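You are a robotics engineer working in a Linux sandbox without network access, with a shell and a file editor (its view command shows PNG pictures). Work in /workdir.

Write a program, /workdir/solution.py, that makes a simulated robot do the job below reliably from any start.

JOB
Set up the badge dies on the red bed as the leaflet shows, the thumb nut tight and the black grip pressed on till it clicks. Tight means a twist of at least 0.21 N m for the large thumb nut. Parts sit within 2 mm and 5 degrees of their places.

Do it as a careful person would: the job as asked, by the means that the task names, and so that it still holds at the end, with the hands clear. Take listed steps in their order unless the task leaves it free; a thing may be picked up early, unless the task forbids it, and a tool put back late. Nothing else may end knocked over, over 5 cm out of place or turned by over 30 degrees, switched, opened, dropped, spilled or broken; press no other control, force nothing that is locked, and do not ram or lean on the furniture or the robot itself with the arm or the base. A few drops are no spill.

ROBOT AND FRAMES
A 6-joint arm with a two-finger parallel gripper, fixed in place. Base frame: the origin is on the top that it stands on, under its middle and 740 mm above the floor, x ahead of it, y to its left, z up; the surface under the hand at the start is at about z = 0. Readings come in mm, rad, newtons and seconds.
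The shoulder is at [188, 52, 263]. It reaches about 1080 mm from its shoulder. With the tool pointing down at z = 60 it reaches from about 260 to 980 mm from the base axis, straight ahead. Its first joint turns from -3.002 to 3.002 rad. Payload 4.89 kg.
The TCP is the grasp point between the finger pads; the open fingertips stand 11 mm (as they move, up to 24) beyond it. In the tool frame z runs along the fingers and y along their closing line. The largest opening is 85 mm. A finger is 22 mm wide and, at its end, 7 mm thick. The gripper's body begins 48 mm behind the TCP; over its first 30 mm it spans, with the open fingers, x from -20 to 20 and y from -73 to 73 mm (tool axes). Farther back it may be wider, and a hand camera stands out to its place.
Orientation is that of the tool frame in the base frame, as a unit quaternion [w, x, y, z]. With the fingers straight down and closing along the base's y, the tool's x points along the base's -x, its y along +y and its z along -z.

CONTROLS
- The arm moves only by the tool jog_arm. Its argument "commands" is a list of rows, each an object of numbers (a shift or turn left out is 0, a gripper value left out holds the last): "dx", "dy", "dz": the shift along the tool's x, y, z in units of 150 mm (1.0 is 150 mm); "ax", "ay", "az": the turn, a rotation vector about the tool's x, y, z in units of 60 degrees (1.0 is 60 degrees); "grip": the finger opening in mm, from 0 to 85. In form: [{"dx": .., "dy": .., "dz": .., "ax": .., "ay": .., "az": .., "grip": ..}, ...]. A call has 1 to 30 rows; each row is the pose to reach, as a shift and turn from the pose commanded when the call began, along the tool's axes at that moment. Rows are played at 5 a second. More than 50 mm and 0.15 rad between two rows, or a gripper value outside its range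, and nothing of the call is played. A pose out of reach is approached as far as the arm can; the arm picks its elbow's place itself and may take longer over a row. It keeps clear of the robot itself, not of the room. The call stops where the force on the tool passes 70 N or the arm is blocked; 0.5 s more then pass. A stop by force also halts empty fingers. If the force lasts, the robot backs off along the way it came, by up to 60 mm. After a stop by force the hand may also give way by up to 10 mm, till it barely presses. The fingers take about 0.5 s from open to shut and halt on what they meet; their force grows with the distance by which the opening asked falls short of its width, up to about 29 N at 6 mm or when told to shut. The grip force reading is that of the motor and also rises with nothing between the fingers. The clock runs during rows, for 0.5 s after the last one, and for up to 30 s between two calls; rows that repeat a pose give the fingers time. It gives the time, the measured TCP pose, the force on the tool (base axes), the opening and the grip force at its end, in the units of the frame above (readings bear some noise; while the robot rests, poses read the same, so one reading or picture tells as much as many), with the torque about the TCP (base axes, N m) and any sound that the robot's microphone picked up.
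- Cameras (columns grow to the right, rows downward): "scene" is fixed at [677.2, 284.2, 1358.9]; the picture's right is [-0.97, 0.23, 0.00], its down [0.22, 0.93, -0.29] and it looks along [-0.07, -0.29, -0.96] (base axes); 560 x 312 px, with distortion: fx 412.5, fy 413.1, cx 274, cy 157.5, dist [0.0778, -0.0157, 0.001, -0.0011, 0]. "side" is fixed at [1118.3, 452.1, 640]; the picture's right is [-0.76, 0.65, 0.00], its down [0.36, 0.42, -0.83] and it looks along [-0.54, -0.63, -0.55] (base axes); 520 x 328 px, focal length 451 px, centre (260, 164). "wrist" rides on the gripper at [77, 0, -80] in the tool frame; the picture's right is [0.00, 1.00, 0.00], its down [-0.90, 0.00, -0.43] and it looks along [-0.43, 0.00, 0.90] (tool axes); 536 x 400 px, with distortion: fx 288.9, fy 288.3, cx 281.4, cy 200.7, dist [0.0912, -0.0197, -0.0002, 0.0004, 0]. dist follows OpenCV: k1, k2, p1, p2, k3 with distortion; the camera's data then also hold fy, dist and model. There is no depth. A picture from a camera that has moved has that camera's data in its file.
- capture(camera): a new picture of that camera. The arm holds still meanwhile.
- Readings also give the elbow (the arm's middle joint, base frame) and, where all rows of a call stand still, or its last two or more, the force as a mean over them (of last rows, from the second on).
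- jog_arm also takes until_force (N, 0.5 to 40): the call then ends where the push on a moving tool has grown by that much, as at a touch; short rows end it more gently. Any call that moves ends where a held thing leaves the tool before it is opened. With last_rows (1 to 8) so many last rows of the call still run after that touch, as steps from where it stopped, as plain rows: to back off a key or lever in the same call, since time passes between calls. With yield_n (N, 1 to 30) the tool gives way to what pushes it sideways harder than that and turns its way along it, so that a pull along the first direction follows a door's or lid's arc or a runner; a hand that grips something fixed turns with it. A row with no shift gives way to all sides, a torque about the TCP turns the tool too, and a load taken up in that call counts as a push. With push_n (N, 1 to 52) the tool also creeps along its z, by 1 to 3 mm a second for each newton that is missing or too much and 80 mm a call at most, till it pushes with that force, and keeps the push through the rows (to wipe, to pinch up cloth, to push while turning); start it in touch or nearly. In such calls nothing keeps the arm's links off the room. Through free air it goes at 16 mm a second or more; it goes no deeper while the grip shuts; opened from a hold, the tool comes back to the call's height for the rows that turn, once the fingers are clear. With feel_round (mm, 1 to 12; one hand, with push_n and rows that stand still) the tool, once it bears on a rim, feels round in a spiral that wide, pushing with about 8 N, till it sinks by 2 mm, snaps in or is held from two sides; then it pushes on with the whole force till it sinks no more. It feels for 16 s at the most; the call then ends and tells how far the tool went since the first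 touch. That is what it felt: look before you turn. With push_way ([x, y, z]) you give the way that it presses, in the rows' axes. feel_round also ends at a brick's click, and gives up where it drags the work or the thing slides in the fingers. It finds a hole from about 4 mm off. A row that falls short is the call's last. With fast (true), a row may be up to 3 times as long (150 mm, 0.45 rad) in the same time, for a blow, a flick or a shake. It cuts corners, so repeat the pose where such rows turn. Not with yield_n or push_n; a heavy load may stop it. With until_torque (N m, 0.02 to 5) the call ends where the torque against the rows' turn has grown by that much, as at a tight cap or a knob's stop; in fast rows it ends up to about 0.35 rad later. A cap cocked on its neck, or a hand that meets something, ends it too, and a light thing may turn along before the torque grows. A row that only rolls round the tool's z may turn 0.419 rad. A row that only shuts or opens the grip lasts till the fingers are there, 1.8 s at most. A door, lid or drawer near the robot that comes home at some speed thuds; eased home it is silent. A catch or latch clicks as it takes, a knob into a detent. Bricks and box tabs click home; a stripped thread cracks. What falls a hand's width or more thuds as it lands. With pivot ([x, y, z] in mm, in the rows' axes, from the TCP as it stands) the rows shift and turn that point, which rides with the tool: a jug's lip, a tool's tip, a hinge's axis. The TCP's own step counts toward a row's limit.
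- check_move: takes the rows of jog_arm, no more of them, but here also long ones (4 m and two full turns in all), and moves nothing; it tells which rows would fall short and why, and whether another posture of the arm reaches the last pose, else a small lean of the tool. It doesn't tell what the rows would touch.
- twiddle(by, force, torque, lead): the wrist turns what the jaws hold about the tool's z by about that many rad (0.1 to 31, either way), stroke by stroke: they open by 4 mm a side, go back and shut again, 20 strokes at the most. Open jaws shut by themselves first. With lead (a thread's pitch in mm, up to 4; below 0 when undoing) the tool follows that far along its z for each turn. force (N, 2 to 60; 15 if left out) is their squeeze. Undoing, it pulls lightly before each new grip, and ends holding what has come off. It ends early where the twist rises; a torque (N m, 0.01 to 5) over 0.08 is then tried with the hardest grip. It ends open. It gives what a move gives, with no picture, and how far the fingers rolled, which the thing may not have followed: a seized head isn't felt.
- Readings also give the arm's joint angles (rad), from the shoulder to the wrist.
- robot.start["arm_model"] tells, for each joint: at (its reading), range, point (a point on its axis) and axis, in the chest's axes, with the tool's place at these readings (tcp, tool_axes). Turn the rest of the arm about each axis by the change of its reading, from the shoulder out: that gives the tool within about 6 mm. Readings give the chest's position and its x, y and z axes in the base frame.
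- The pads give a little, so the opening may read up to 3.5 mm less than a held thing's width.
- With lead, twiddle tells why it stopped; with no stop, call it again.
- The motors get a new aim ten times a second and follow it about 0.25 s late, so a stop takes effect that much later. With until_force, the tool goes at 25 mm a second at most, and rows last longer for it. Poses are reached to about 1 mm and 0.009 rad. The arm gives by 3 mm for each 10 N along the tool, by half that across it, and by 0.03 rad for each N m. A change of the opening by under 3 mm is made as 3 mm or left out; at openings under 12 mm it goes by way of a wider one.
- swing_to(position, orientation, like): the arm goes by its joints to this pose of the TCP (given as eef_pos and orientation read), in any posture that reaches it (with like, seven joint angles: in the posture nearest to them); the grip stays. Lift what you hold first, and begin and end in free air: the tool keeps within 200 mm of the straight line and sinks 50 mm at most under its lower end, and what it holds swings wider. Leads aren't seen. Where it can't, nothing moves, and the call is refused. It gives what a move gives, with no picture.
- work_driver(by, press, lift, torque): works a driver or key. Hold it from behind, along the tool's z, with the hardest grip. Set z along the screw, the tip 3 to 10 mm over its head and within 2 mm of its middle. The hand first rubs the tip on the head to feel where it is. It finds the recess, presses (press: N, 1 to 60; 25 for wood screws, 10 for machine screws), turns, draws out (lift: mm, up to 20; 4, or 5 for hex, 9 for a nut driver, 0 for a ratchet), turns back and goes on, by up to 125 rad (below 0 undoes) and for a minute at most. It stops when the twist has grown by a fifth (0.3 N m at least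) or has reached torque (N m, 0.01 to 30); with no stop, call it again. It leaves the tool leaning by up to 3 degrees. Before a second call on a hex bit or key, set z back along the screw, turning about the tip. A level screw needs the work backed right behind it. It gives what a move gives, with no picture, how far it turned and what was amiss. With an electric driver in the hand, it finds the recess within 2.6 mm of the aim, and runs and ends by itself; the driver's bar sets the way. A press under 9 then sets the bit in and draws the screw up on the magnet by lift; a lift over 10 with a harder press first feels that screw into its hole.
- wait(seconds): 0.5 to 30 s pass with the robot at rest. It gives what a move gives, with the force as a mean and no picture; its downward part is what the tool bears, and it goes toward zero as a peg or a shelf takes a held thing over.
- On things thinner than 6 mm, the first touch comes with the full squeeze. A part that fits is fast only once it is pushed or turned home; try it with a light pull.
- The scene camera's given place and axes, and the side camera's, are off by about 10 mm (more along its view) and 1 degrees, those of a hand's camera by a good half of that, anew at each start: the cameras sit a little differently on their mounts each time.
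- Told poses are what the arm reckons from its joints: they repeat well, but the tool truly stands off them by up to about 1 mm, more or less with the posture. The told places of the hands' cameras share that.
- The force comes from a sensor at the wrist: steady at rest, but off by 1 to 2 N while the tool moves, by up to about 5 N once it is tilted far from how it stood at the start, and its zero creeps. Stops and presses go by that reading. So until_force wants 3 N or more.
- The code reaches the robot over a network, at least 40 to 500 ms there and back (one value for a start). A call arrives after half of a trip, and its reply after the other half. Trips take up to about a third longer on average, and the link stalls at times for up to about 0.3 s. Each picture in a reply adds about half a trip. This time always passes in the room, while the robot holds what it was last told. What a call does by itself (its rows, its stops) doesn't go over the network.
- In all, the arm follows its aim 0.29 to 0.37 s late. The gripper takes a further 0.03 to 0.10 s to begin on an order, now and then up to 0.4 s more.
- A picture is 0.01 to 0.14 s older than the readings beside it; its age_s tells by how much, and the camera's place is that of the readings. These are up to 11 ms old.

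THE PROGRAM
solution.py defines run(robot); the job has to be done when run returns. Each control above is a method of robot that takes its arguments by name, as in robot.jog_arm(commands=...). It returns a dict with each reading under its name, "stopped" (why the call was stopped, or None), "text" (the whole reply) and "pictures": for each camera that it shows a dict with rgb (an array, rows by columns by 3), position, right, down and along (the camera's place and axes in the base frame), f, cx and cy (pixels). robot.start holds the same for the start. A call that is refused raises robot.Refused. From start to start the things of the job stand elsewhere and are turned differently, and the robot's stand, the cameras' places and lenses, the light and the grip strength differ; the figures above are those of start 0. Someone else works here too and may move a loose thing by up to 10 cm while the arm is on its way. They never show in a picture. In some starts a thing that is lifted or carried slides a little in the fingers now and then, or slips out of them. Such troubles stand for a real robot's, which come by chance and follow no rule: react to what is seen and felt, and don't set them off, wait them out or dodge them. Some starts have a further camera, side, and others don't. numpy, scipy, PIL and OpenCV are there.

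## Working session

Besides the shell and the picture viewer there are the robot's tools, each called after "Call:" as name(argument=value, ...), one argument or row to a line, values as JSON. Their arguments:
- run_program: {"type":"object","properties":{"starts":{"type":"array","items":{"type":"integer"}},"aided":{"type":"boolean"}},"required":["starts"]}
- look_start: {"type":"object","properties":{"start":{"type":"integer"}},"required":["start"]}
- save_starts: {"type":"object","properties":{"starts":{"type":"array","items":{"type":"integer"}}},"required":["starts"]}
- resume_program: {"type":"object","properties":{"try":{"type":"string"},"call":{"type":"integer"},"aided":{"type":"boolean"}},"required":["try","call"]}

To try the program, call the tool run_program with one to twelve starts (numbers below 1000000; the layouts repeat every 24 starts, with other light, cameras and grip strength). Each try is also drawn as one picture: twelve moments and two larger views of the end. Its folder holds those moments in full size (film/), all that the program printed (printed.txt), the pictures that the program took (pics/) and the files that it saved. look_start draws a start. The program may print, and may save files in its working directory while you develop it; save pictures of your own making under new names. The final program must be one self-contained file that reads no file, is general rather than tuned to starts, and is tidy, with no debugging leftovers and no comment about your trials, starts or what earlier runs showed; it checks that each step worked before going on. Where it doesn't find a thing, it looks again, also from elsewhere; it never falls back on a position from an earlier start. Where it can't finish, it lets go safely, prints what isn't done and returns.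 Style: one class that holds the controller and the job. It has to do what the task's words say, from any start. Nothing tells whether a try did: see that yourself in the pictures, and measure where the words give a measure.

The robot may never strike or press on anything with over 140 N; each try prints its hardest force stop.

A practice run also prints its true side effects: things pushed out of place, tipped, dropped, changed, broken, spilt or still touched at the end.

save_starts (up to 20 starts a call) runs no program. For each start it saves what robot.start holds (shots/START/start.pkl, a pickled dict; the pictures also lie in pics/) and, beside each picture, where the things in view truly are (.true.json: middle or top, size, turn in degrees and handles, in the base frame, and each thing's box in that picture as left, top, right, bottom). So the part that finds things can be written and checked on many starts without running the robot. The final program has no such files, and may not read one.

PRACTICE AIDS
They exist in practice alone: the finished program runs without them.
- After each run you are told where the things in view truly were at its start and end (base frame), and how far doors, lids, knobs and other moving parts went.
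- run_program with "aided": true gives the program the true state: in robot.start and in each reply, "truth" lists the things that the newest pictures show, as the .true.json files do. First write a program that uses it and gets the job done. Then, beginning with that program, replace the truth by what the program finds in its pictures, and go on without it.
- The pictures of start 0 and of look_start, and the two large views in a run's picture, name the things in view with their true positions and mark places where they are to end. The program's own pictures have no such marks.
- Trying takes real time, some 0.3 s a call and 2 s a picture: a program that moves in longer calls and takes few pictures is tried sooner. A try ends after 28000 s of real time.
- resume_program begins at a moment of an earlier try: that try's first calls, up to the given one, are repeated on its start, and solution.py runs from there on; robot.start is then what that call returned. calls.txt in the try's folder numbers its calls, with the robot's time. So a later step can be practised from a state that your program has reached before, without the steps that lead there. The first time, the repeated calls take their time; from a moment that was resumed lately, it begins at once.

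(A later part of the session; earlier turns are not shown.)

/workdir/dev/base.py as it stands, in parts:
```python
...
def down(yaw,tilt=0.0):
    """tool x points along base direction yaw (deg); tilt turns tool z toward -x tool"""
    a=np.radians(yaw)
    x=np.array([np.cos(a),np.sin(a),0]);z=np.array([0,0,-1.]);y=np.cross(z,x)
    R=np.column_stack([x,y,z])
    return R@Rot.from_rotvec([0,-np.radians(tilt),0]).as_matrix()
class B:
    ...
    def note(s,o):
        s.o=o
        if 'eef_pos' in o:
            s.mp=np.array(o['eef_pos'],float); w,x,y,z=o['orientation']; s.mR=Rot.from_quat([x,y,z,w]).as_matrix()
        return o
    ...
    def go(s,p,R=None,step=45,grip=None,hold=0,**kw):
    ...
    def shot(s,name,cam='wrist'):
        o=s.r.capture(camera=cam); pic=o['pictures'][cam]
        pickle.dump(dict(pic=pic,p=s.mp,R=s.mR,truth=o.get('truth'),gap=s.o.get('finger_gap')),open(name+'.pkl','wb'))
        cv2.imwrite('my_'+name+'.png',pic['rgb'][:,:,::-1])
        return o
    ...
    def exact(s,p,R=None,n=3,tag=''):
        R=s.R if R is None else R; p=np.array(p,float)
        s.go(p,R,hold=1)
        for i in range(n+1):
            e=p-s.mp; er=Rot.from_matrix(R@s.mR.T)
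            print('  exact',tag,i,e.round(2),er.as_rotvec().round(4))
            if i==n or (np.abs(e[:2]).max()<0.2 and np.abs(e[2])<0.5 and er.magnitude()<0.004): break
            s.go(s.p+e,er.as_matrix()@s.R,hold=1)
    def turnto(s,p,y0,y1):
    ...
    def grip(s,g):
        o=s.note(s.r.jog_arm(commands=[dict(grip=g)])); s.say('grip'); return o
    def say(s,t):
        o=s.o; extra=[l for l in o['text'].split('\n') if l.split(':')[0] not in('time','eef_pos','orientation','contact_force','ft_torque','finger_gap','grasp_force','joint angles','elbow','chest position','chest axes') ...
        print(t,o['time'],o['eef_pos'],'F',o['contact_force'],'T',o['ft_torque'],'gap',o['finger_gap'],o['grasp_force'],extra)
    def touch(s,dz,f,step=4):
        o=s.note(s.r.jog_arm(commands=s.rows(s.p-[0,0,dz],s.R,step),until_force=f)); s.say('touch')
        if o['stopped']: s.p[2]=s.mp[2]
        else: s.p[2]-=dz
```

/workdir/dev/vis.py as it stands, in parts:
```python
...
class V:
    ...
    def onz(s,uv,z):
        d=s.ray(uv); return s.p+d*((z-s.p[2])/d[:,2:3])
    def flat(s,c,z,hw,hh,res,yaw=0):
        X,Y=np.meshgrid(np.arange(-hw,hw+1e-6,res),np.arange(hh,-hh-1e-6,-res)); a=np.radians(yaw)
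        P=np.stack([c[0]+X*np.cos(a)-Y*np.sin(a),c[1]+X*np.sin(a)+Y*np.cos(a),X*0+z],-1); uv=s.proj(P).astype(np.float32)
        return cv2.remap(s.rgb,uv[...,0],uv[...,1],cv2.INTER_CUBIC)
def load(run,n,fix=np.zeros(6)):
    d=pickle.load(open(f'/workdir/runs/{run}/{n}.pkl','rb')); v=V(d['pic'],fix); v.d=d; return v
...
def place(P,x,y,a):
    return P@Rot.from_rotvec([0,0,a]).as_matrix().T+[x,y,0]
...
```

```bash
cd /workdir; sed -i "s/print('  exact',tag,i,e.round(2),er.as_rotvec().round(4))/pass/; s/if i==n or (np.abs(e\[:2\]).max()<0.2 and np.abs(e\[2\])<0.5 and er.magnitude()<0.004): break/if i==n or (np.linalg.norm(e[:2])<0.6 and np.abs(e[2])<0.8 and er.magnitude()<0.009): print('  err',e.round(1),i); break/; s/s.go(s.p+e,er.as_matrix()@s.R,hold=1)/s.go(s.p+0.7*e,Rot.from_rotvec(er.as_rotvec()*.6).as_matrix()@s.R,hold=1)/" dev/base.py
sed -i "s/print(t,o\['time'\]/extra=[l[:60] if l.startswith('stopped in row') else l for l in extra if not l.startswith('mean force')]; print(t,o['time']/" dev/base.py
cat dev/base.py > dev/mech.py; cat >> dev/mech.py <<'E'
a=180-1.02; ex=np.array([np.cos(np.radians(a)),np.sin(np.radians(a)),0]); S=np.array([580.9,-159.6,0])
def where(b,n,cam='scene'):
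    o=b.r.capture(camera=cam); t=[t for t in o['truth'] if t['name']==n]; print('   ',[(q['centre'],q['yaw'],q['tilt'],q['foot_top_z']) for q in t]); return t[0]['centre'] if t else None
def fetch(b,n,gap,z,k):
    print('---',n)
    c=where(b,n); b.go([c[0],c[1],110],down(a),grip=gap); c=where(b,n,'wrist') or where(b,n)
    b.go([c[0]+60,c[1],70]); b.shot(k+'_above'); b.go([c[0],c[1],70]); b.exact([c[0],c[1],z],down(a)); b.shot(k+'_open'); b.grip(0); b.shot(k+'_shut'); b.go(b.p+[0,0,65],hold=3); b.say('lift')
def put(b,n,u,z,gap,k,f=8):
    P=S+u*ex; b.go(P+[0,0,z+40]); b.exact(P+[0,0,z+27],down(a)); b.shot(k+'_over'); b.touch(31,f); where(b,n,'wrist')
E
cat dev/mech.py > solution.py; cat >> solution.py <<'E'
def run(robot):
    b=B(robot)
    fetch(b,'nylon collar',36,26.5,'c'); put(b,'nylon collar',0,54.5,36,'c'); b.grip(36); b.go(b.p+[0,0,50]); b.shot('c_done')
    fetch(b,'large thumb nut',44,27,'n'); put(b,'large thumb nut',0,66,44,'n',4)
    for i in range(4):
        o=b.note(robot.twiddle(by=12,force=15,torque=0.3,lead=1.25)); b.say('twiddle'); where(b,'large thumb nut','wrist')
        if 'twist' in o['text']: break
    print(o['text']); print({k:v for k,v in o.items() if k not in('text','truth')})
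E
```

```text
(no output)
```

Call:
resume_program(
  try="006_start0",
  call=25,
  aided=true,
)

```text
start 0: the program ran to its end; ended at 249 s after 44 calls; force stops 0; side effects: none; picture: runs/008_start0/film.png
truly, at the start (base frame, mm): die plate middle [503.0, -287.0, 12.0], turned 19.0 degrees; nylon collar middle [701.0, -260.0, 6.0], turned 95.0 degrees; flat die middle [337.0, -214.0, 13.0], turned 134.0 degrees; blue die ring middle [745.0, -93.0, 8.0], turned -92.0 degrees; cupped die middle [832.0, -364.0, 13.0], turned -19.0 degrees; green die ring middle [571.0, -66.0, 8.0], turned 117.0 degrees; large thumb nut middle [836.0, -31.0, 8.0], turned -16.0 degrees; plate grip middle [431.0, -69.0, 13.0], turned 178.0 degrees; leaflet middle [547.0, -479.0, 133.0], turned -177.0 degrees; bead tube middle [12.0, -390.0, 37.0], turned 162.0 degrees
truly, at the end (base frame, mm): die plate middle [567.0, -159.0, 28.0], turned 179.0 degrees; nylon collar middle [670.0, -314.0, 6.0], turned 92.0 degrees; flat die middle [337.0, -214.0, 13.0], turned 134.0 degrees; blue die ring middle [745.0, -93.0, 8.0], turned -92.0 degrees; cupped die middle [832.0, -364.0, 13.0], turned -19.0 degrees; green die ring middle [571.0, -66.0, 8.0], turned 117.0 degrees; large thumb nut middle [581.0, -159.0, 46.0], turned 147.0 degrees; plate grip middle [431.0, -69.0, 13.0], turned 178.0 degrees; leaflet middle [547.0, -479.0, 133.0], turned -177.0 degrees
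.9] F [0.2, 0.7, 1.2] T [-0.1, -0.05, 0.02] gap 0.0 23.4 ['stopped in row 6: the force on the tool changed by as much a']
    [([670.0, -314.0, 6.0], 92.0, 0, [0.0, 11.0])]
grip 68.4 [580.7, -159.9, 69.8] F [0.0, 0.4, 0.0] T [-0.04, -0.01, 0.02] gap 36.0 0.1 []
--- large thumb nut
    [([836.0, -31.0, 8.0], -16.0, 0, [0.0, 15.0])]
    [([836.0, -31.0, 8.0], -16.0, 0, [0.0, 15.0])]
  err [-0.3  0.   0.1] 1
grip 84.1 [836.4, -31.0, 27.0] F [-0.3, 0.3, 0.1] T [-0.03, -0.04, 0.02] gap 28.8 29.0 []
lift 86.8 [836.2, -31.1, 92.5] F [-0.1, 0.3, -0.3] T [-0.03, -0.01, -0.01] gap 28.8 29.2 []
  err [0.1 0.1 0.1] 0
touch 94.0 [581.0, -159.8, 73.2] F [-0.5, 0.3, 0.0] T [-0.04, -0.05, 0.01] gap 28.8 28.6 ['stopped in row 7: the force on the tool changed by as much a']
    [([581.0, -159.0, 55.0], -16.0, 0, [47.0, 62.0])]
twiddle 137.0 [580.6, -159.4, 70.2] F [0.7, -0.2, 0.0] T [0.04, 0.09, 0.0] gap 44.5 0.0 ['fingers rolled: 12.008', 'strokes: 5']
    [([581.0, -159.0, 51.0], 16.0, 0, [44.0, 59.0])]
twiddle 188.4 [581.1, -159.9, 67.1] F [0.6, 0.3, 0.0] T [-0.02, 0.09, 0.01] gap 44.5 0.1 ['fingers rolled: 12.008', 'strokes: 5']
    [([581.0, -159.0, 49.0], 49.0, 0, [41.0, 56.0])]
twiddle 247.6 [581.4, -159.5, 64.9] F [-0.5, 0.7, 1.3] T [-0.1, -0.1, 0.01] gap 44.5 0.1 ['fingers rolled: 10.664', 'strokes: 6', 'stopped: the twist at the wrist rose to the torque asked for']
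    [([581.0, -159.0, 46.0], 147.0, 0, [39.0, 54.0])]
time: 247.6
eef_pos: [581.4, -159.5, 64.9]
orientation: [-0.01, 0.165, 0.986, -0.005]
contact_force: [-0.5, 0.7, 1.3]
mean force: [-0.29, 0.63, 1.27]
ft_torque: [-0.1, -0.1, 0.01]
finger_gap: 44.5
grasp_force: 0.1
joint angles: [-0.538, 0.52, 0.0, 2.021, 2.527, 1.587, -0.206]
elbow: [245.1, -102.0, 632.0]
chest position: [0.1, -0.1, 263.0]
chest axes: [[1.0, 0.0, 0.0], [0.0, 1.0, 0.0], [0.0, 0.0, 1.0]]
fingers rolled: 10.664
strokes: 6
stopped: the twist at the wrist rose to the torque asked for
{'stopped': 'the twist at the wrist rose to the torque asked for', 'time': 247.6, 'eef_pos': [581.4, -159.5, 64.9], 'orientation': [-0.01, 0.165, 0.986, -0.005], 'contact_force': [-0.5, 0.7, 1.3], 'mean force': [-0.29, 0.63, 1.27], 'ft_torque': [-0.1, -0.1, 0.01], 'finger_gap': 44.5, 'grasp_force': 0.1, 'joint angles': [-0.538, 0.52, 0.0, 2.021, 2.527, 1.587, -0.206], 'elbow': [245.1, -102.0, 632.0], 'chest position': [0.1, -0.1, 263.0], 'chest axes': [[1.0, 0.0, 0.0], [0.0, 1.0, 0.0], [0.0, 0.0, 1.0]], 'fingers rolled': 10.664, 'strokes': 6, 'pictures': {}}
```

```bash
cd /workdir; head -8 runs/008_start0/printed.txt | cut -c1-200; python3 - <<'E'
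import pickle
for k in ['c_above','c_open']:
    d=pickle.load(open(f'/workdir/runs/008_start0/{k}.pkl','rb')); print(k,d['p'],[t['centre'] for t in d['truth'] if t['name']=='nylon collar'])
E
python3 - <<'E'
s=open('/workdir/dev/mech.py').read()
s=s.replace("""    b.go([c[0]+60,c[1],70]); b.shot(k+'_above'); b.go([c[0],c[1],70]); b.exact""","""    for i in range(3):
        b.go([c[0]+60,c[1],70]); b.shot(k+'_above'); b.go([c[0],c[1],60]); c2=where(b,n,'wrist') or where(b,n)
        if c2==c: break
        c=c2
    b.exact""")
open('/workdir/dev/mech.py','w').write(s)
E
cat dev/mech.py > solution.py; cat >> solution.py <<'E'
def run(robot):
    b=B(robot)
    fetch(b,'nylon collar',36,26.5,'c'); put(b,'nylon collar',0,54.5,36,'c'); b.grip(36); b.go(b.p+[0,0,50]); b.shot('c_done')
    fetch(b,'large thumb nut',44,27,'n'); put(b,'large thumb nut',0,66,44,'n',6)
    for i in range(4):
        o=b.note(robot.twiddle(by=31,force=15,torque=0.3,lead=1.25)); b.say('twiddle'); where(b,'large thumb nut','wrist')
        if 'twist' in o['text']: break
    b.p=b.mp.copy(); b.R=b.mR.copy()
    b.grip(0)
    rows=[dict(az=0.02*i/1.047) for i in range(1,16)]
    b.note(robot.jog_arm(commands=rows,until_torque=0.3)); b.say('turn'); print(Rot.from_matrix(b.R.T@b.mR).as_rotvec())
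    b.note(robot.wait(seconds=1)); b.say('wait')
    b.grip(44); where(b,'large thumb nut','wrist'); b.p=b.mp.copy(); b.R=b.mR.copy(); b.go(b.p+[0,0,50]); b.go(b.p,down(a)); b.shot('n_done')
    for n,u,k in (('flat die',-66,'f'),('cupped die',66,'u')):
        fetch(b,n,56,31,k); put(b,n,u,59,50,k); b.grip(52); b.go(b.p+[0,0,50]); b.shot(k+'_done'); where(b,n,'wrist')
    for n,u,k in (('blue die ring',-66,'b'),('green die ring',66,'g')):
        fetch(b,n,62,25,k); put(b,n,u,57,50,k); b.grip(60); b.go(b.p+[0,0,50]); b.shot(k+'_done'); where(b,n,'wrist')
    fetch(b,'plate grip',36,31,'k'); put(b,'plate grip',109,59,50,'k')
E
```

```text
--- nylon collar
    [([701.0, -260.0, 6.0], 95.0, 0, [0.0, 11.0])]
    [([701.0, -260.0, 6.0], 95.0, 0, [0.0, 11.0])]
  err [-0.4 -0.2 -0.6] 2
grip 56.8 [701.4, -259.8, 27.1] F [-0.5, -0.6, 0.7] T [0.09, -0.1, -0.01] gap 0.0 23.0 []
lift 59.8 [701.5, -259.5, 91.6] F [-0.7, -0.3, 0.0] T [0.04, -0.12, -0.02] gap 0.0 22.9 []
  err [0.1 0.3 0.1] 0
touch 66.0 [580.7, -159.9, 69.9] F [0.2, 0.7, 1.2] T [-0.1, -0.05, 0.02] gap 0.0 23.4 ['stopped in row 6: the force on the tool changed by as much a']
c_above [ 760.6 -260.3   70.4] [[701.0, -260.0, 6.0]]
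c_open [ 701.4 -259.8   27.1] [[670.0, -314.0, 6.0]]
```

Call:
resume_program(
  try="006_start0",
  call=25,
  aided=true,
)

```text
start 0: the program ran to its end; ended at 392 s after 168 calls; force stops 0; side effects: die grip is still touched; picture: runs/009_start0/film.png
truly, at the start (base frame, mm): die plate middle [503.0, -287.0, 12.0], turned 19.0 degrees; nylon collar middle [701.0, -260.0, 6.0], turned 95.0 degrees; flat die middle [337.0, -214.0, 13.0], turned 134.0 degrees; blue die ring middle [745.0, -93.0, 8.0], turned -92.0 degrees; cupped die middle [832.0, -364.0, 13.0], turned -19.0 degrees; green die ring middle [571.0, -66.0, 8.0], turned 117.0 degrees; large thumb nut middle [836.0, -31.0, 8.0], turned -16.0 degrees; plate grip middle [431.0, -69.0, 13.0], turned 178.0 degrees; leaflet middle [547.0, -479.0, 133.0], turned -177.0 degrees; bead tube middle [12.0, -390.0, 37.0], turned 162.0 degrees
truly, at the end (base frame, mm): die plate middle [567.0, -159.0, 28.0], turned 179.0 degrees; nylon collar middle [581.0, -160.0, 34.0], turned 93.0 degrees; flat die middle [646.0, -160.0, 41.0], turned 133.0 degrees; blue die ring middle [648.0, -160.0, 56.0], turned -92.0 degrees; cupped die middle [517.0, -158.0, 41.0], turned -20.0 degrees; green die ring middle [516.0, -158.0, 42.0], turned 116.0 degrees; large thumb nut middle [581.0, -159.0, 47.0], turned -54.0 degrees; plate grip middle [473.0, -157.0, 41.0], turned 178.0 degrees; leaflet middle [547.0, -479.0, 133.0], turned -177.0 degrees
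3] 0
touch 307.7 [515.0, -158.2, 68.5] F [-0.5, 0.8, -0.7] T [-0.11, -0.1, 0.01] gap 34.7 29.3 ['stopped in row 7: the force on the tool changed by as much a']
    [([515.0, -158.0, 50.0], -19.0, 0, [37.0, 63.0])]
grip 309.8 [515.0, -158.2, 68.8] F [-0.9, 0.6, 1.4] T [-0.08, -0.14, 0.0] gap 52.0 0.1 []
    [([511.0, -159.0, 48.0], -20.0, 19, [25.0, 70.0])]
--- blue die ring
    [([745.0, -93.0, 8.0], -92.0, 0, [0.0, 16.0])]
    [([745.0, -93.0, 8.0], -92.0, 0, [0.0, 16.0])]
    [([745.0, -93.0, 8.0], -92.0, 0, [0.0, 16.0])]
  err [ 0.4 -0.2  0.2] 0
grip 325.0 [744.5, -92.8, 25.0] F [-0.3, 0.5, 1.1] T [-0.04, -0.06, 0.02] gap 48.1 28.6 []
lift 327.7 [744.7, -92.7, 89.7] F [0.3, 0.4, 0.0] T [-0.04, 0.03, -0.02] gap 48.1 29.1 []
  err [ 0.1 -0.4  0.3] 0
touch 333.8 [646.8, -160.5, 71.9] F [-0.7, 0.4, 3.0] T [-0.05, -0.13, 0.03] gap 48.1 29.0 ['stopped in row 6: the force on the tool changed by as much a']
    [([648.0, -160.0, 56.0], -92.0, 16, [41.0, 70.0])]
grip 335.9 [646.8, -160.5, 71.9] F [-0.4, 0.2, 2.1] T [-0.02, -0.08, 0.03] gap 59.9 0.0 []
    [([648.0, -160.0, 56.0], -92.0, 16, [41.0, 70.0])]
--- green die ring
    [([571.0, -66.0, 8.0], 117.0, 0, [0.0, 16.0])]
    [([571.0, -66.0, 8.0], 117.0, 0, [0.0, 16.0])]
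    [([571.0, -66.0, 8.0], 117.0, 0, [0.0, 16.0])]
  err [ 0.5 -0.3  0.1] 0
grip 350.4 [570.5, -65.7, 25.0] F [0.1, 0.5, 0.9] T [-0.06, -0.02, 0.02] gap 48.1 28.7 []
lift 353.2 [570.9, -66.1, 90.2] F [0.2, 0.2, -0.1] T [-0.02, 0.01, -0.02] gap 48.1 28.8 []
  err [-0.2  0.1 -0.7] 3
touch 364.4 [515.0, -157.9, 58.8] F [0.1, -0.6, 2.1] T [0.04, -0.06, 0.04] gap 48.1 28.6 ['stopped in row 8: the force on the tool changed by as much a']
    [([516.0, -158.0, 42.0], 116.0, 0, [34.0, 50.0])]
grip 366.5 [515.0, -157.8, 58.7] F [-0.2, 0.1, 1.6] T [-0.01, -0.02, 0.03] gap 59.9 0.1 []
    [([516.0, -158.0, 42.0], 116.0, 0, [34.0, 50.0])]
--- plate grip
    [([431.0, -69.0, 13.0], 178.0, 0, [0.0, 26.0])]
    [([431.0, -69.0, 13.0], 178.0, 0, [0.0, 26.0])]
    [([431.0, -69.0, 13.0], 178.0, 0, [0.0, 26.0])]
  err [-0.4  0.4  0.3] 1
grip 381.9 [431.4, -69.4, 30.8] F [0.2, 0.9, 1.1] T [-0.11, 0.03, 0.01] gap 22.0 29.2 []
lift 384.7 [431.4, -69.4, 96.2] F [-0.3, -0.2, -0.1] T [0.05, -0.06, -0.01] gap 22.0 28.8 []
  err [-0.2 -0.2  0.4] 0
touch 391.5 [473.2, -157.7, 58.8] F [4.9, -0.4, -2.3] T [-0.03, 0.11, 0.01] gap 22.0 28.9 ['heard: snap', 'stopped in row 8: the force on the tool changed by as much a']
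    [([473.0, -157.0, 41.0], 178.0, 0, [28.0, 54.0])]
```

```bash
cd /workdir; grep -v "^  err\|^lift" runs/009_start0/printed.txt | head -42 | cut -c1-230; cd runs/009_start0; python3 -c "
import cv2,numpy as np
f=lambda n:cv2.imread(f'my_{n}.png')
ims=[f(n)[60:360,130:430] for n in ['c_shut','f_above','f_open','f_shut','f_done','u_shut','u_done','b_shut','b_done','k_shut']]
cv2.imwrite('/workdir/dev/a.png',np.vstack([np.hstack(ims[r*5:r*5+5]) for r in range(2)]))
"
```

```text
--- nylon collar
    [([701.0, -260.0, 6.0], 95.0, 0, [0.0, 11.0])]
    [([701.0, -260.0, 6.0], 95.0, 0, [0.0, 11.0])]
    [([670.0, -314.0, 6.0], 92.0, 0, [0.0, 11.0])]
    [([670.0, -314.0, 6.0], 92.0, 0, [0.0, 11.0])]
grip 61.8 [669.8, -313.6, 26.6] F [0.5, -0.4, 0.7] T [0.05, 0.04, 0.01] gap 22.0 29.0 []
touch 71.5 [581.0, -160.2, 54.6] F [-0.2, 0.0, 1.3] T [0.01, -0.06, 0.02] gap 22.0 29.0 ['stopped in row 8: the force on the tool changed by as much a']
    [([581.0, -160.0, 34.0], 93.0, 0, [28.0, 39.0])]
grip 73.7 [580.9, -160.3, 54.6] F [-0.1, -0.3, 1.0] T [0.05, -0.04, 0.02] gap 36.0 0.1 []
--- large thumb nut
    [([836.0, -31.0, 8.0], -16.0, 0, [0.0, 15.0])]
    [([836.0, -31.0, 8.0], -16.0, 0, [0.0, 15.0])]
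    [([836.0, -31.0, 8.0], -16.0, 0, [0.0, 15.0])]
grip 90.0 [835.6, -31.3, 27.4] F [0.2, -0.4, 1.4] T [0.06, 0.03, 0.02] gap 28.8 28.5 []
touch 104.3 [581.2, -159.8, 75.4] F [-0.1, 0.0, 2.2] T [-0.02, -0.01, 0.01] gap 28.8 29.3 ['stopped in row 7: the force on the tool changed by as much a']
    [([581.0, -159.0, 53.0], -16.0, 0, [45.0, 60.0])]
twiddle 169.7 [580.5, -159.8, 71.1] F [-0.3, 0.2, 0.9] T [-0.02, -0.06, 0.0] gap 44.5 0.1 ['fingers rolled: 18.85', 'strokes: 7']
    [([581.0, -159.0, 49.0], -16.0, 0, [42.0, 57.0])]
twiddle 238.9 [581.1, -159.7, 67.5] F [0.1, -0.1, 1.2] T [0.02, 0.0, -0.01] gap 44.5 0.1 ['fingers rolled: 12.933', 'strokes: 7', 'stopped: the twist at the wrist rose to the torque asked for']
    [([581.0, -159.0, 47.0], -54.0, 0, [39.0, 54.0])]
grip 241.7 [581.1, -159.7, 67.6] F [1.2, -0.2, 1.1] T [-0.1, 0.02, 0.08] gap 29.2 28.6 []
turn 243.1 [581.1, -159.7, 67.6] F [0.1, 0.1, 1.1] T [-0.01, -0.03, -0.16] gap 29.2 29.0 ['stopped in row 3: the torque grew by the amount asked; the c']
[-0.00191174  0.0007199   0.01075852]
wait 245.0 [581.1, -159.7, 67.6] F [0.1, 0.2, 1.3] T [-0.14, 0.1, -0.02] gap 29.2 28.2 []
grip 246.5 [581.1, -159.7, 67.6] F [-0.3, -0.1, 0.9] T [0.01, -0.07, 0.0] gap 44.5 0.1 []
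    [([581.0, -159.0, 47.0], -54.0, 0, [39.0, 54.0])]
--- flat die
    [([337.0, -214.0, 13.0], 134.0, 0, [0.0, 26.0])]
    [([337.0, -214.0, 13.0], 134.0, 0, [0.0, 26.0])]
    [([337.0, -214.0, 13.0], 134.0, 0, [0.0, 26.0])]
grip 266.8 [337.5, -213.8, 31.0] F [-0.5, 0.2, 1.7] T [-0.02, -0.01, 0.0] gap 34.4 28.7 []
touch 277.0 [646.2, -160.2, 58.9] F [-0.5, 0.6, -2.0] T [-0.1, -0.01, 0.02] gap 34.4 28.1 ['stopped in row 8: the force on the tool changed by as much a']
    [([646.0, -160.0, 41.0], 134.0, 0, [28.0, 54.0])]
grip 279.2 [647.2, -160.6, 59.0] F [-0.4, 0.5, 0.0] T [-0.07, -0.07, 0.02] gap 52.0 0.0 []
    [([645.0, -160.0, 41.0], 134.0, 0, [28.0, 54.0])]
--- cupped die
    [([832.0, -364.0, 13.0], -19.0, 0, [0.0, 26.0])]
    [([832.0, -364.0, 13.0], -19.0, 0, [0.0, 26.0])]
    [([832.0, -364.0, 13.0], -19.0, 0, [0.0, 26.0])]
grip 297.4 [832.0, -363.6, 31.6] F [-0.2, 0.2, 1.0] T [0.01, 0.01, -0.01] gap 34.7 28.1 []
touch 307.7 [515.0, -158.2, 68.5] F [-0.5, 0.8, -0.7] T [-0.11, -0.1, 0.01] gap 34.7 29.3 ['stopped in row 7: the force on the tool changed by as much a']
    [([515.0, -158.0, 50.0], -19.0, 0, [37.0, 63.0])]
```

View /workdir/dev/a.png

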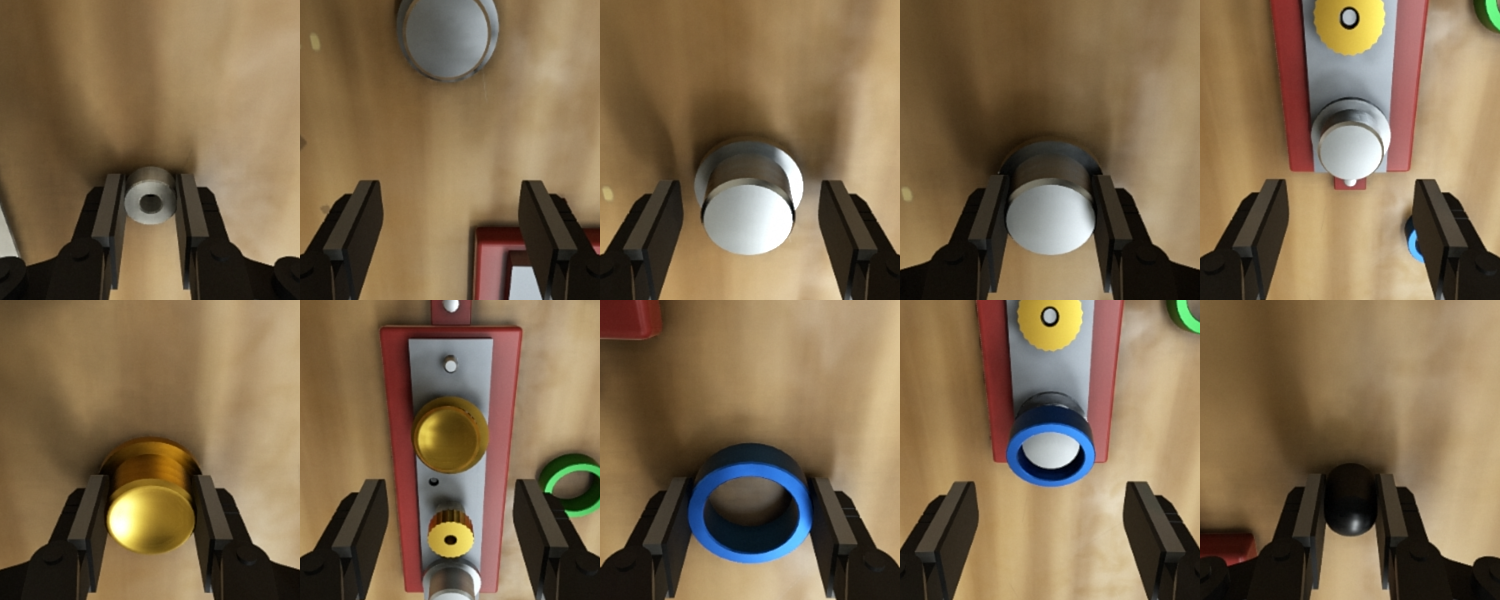

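```bash
cd /workdir
cd dev; cat > lay.py <<'E'
from vis import *
import json
ims=[]
for i in range(24):
    d=pickle.load(open(f'../shots/{i}/start.pkl','rb')); v=V(d['pictures']['scene'])
    th={}
    for c in d['pictures']:
        for t in json.load(open(f'../shots/{i}/pics/000_{c}.true.json'))['things']: th[t['name']]=t
    L=np.log(v.rgb+8.); m=((L[...,0]+L[...,2]-2*L[...,1]>0.2)&(L[...,0]-L[...,1]>0.4)).astype(np.uint8)
    n,lab,st,ce=cv2.connectedComponentsWithStats(m); k=1+st[1:,4].argmax()
    P=v.onz(np.argwhere(lab==k)[:,::-1],16)[:,:2]; c=P.mean(0); e=np.linalg.svd(P-c,full_matrices=False)[2][0]
    if i==6: e=e*np.sign(e[1]*-1)
    else: e=e*np.sign(e[0])
    a=np.arctan2(e[1],e[0]); loc=lambda p:place(np.r_[np.array(p[:2])-c,0],0,0,-a)[:2].round().astype(int).tolist()
    s=f'{i} bed {c.round()} {np.degrees(a):.0f} '
    if 'leaflet' in th:
        t=th['leaflet']; ya=np.radians(t['yaw']); fr=np.array([np.sin(ya),-np.cos(ya)]); foot=np.array(t['centre'][:2])+96.5*fr
        s+=f"leaf {loc(foot)} {t['yaw']-np.degrees(a):.0f} "
        pl=th['die plate']; s+=f"plate-foot {(np.array(pl['centre'][:2])-foot)@fr:.0f} "
    Q=np.array([loc(t['centre']) for n,t in th.items() if n not in('leaflet','bead tube','paint bottle')])
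    print(s,Q.min(0),Q.max(0))
fix=np.load('fix0.npy'); v=load('004_start0','L',fix)
print(v.onz(np.array([[535-240/3,399-1096/3],[535-1294/3,399-1031/3]]),0))
E
python3 lay.py
```

```text
0 bed [ 578. -146.] -1 leaf [-32, -238] -176 plate-foot 98  [-240 -215] [257 119]
1 bed [ 563. -260.] -4 leaf [-115, -219] 180 plate-foot 95  [-314 -124] [349 183]
2 bed [ 526. -210.] -2 leaf [-47, -207] -178 plate-foot 92  [-290 -143] [354  76]
3 bed [ 530. -244.] -6 leaf [51, -222] 185 plate-foot 85  [-201 -150] [307 105]
4 bed [ 542. -180.] 1  [-344 -112] [416 153]
5 bed [ 577. -127.] 2 leaf [125, 225] 3 plate-foot 110  [-224 -165] [307 158]
6 bed [ 190. -567.] -95  [-299 -186] [261 153]
7 bed [ 535. -205.] 2  [-287 -278] [304 136]
8 bed [ 499. -202.] 7 leaf [64, -196] -180 plate-foot 323  [-201  -85] [301 145]
9 bed [ 585. -158.] 6  [-264 -163] [443 151]
10 bed [ 550. -283.] -4  [-351 -172] [392 151]
11 bed [ 569. -189.] 2  [-319 -163] [359  82]
12 bed [ 542. -105.] 1 leaf [3, -209] -174 plate-foot 78  [-238 -139] [385 115]
13 bed [ 583. -136.] 7  [-299 -118] [263 166]
14 bed [ 516. -268.] -6 leaf [71, -205] 170 plate-foot 344  [-308 -174] [402 155]
15 bed [ 577. -193.] 5  [-213 -124] [297 228]
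16 bed [ 546. -207.] 5 leaf [7, -195] -176 plate-foot 109  [-345 -171] [277 159]
17 bed [ 480. -247.] -1 leaf [28, -200] 180 plate-foot 108  [-248 -217] [422 132]
18 bed [ 584. -204.] 5 leaf [-29, -180] -177 plate-foot 72  [-328 -117] [352 177]
19 bed [ 528. -245.] -4 leaf [40, -162] 180 plate-foot 51  [-259 -170] [413 122]
20 bed [ 577. -219.] 3  [-286 -143] [392 167]
21 bed [ 544. -150.] 4 leaf [-11, -253] -176 plate-foot 321  [-279 -148] [429  72]
22 bed [ 543. -244.] -0 leaf [83, -208] -177 plate-foot 410  [-242 -121] [256 201]
23 bed [ 551. -167.] 6 leaf [16, -231] -181 plate-foot 139  [-388 -164] [396 191]
[[ 7.52908874e+02 -3.73370027e+02 -5.68434189e-14]
 [ 3.26329564e+02 -3.97110753e+02  0.00000000e+00]]
```

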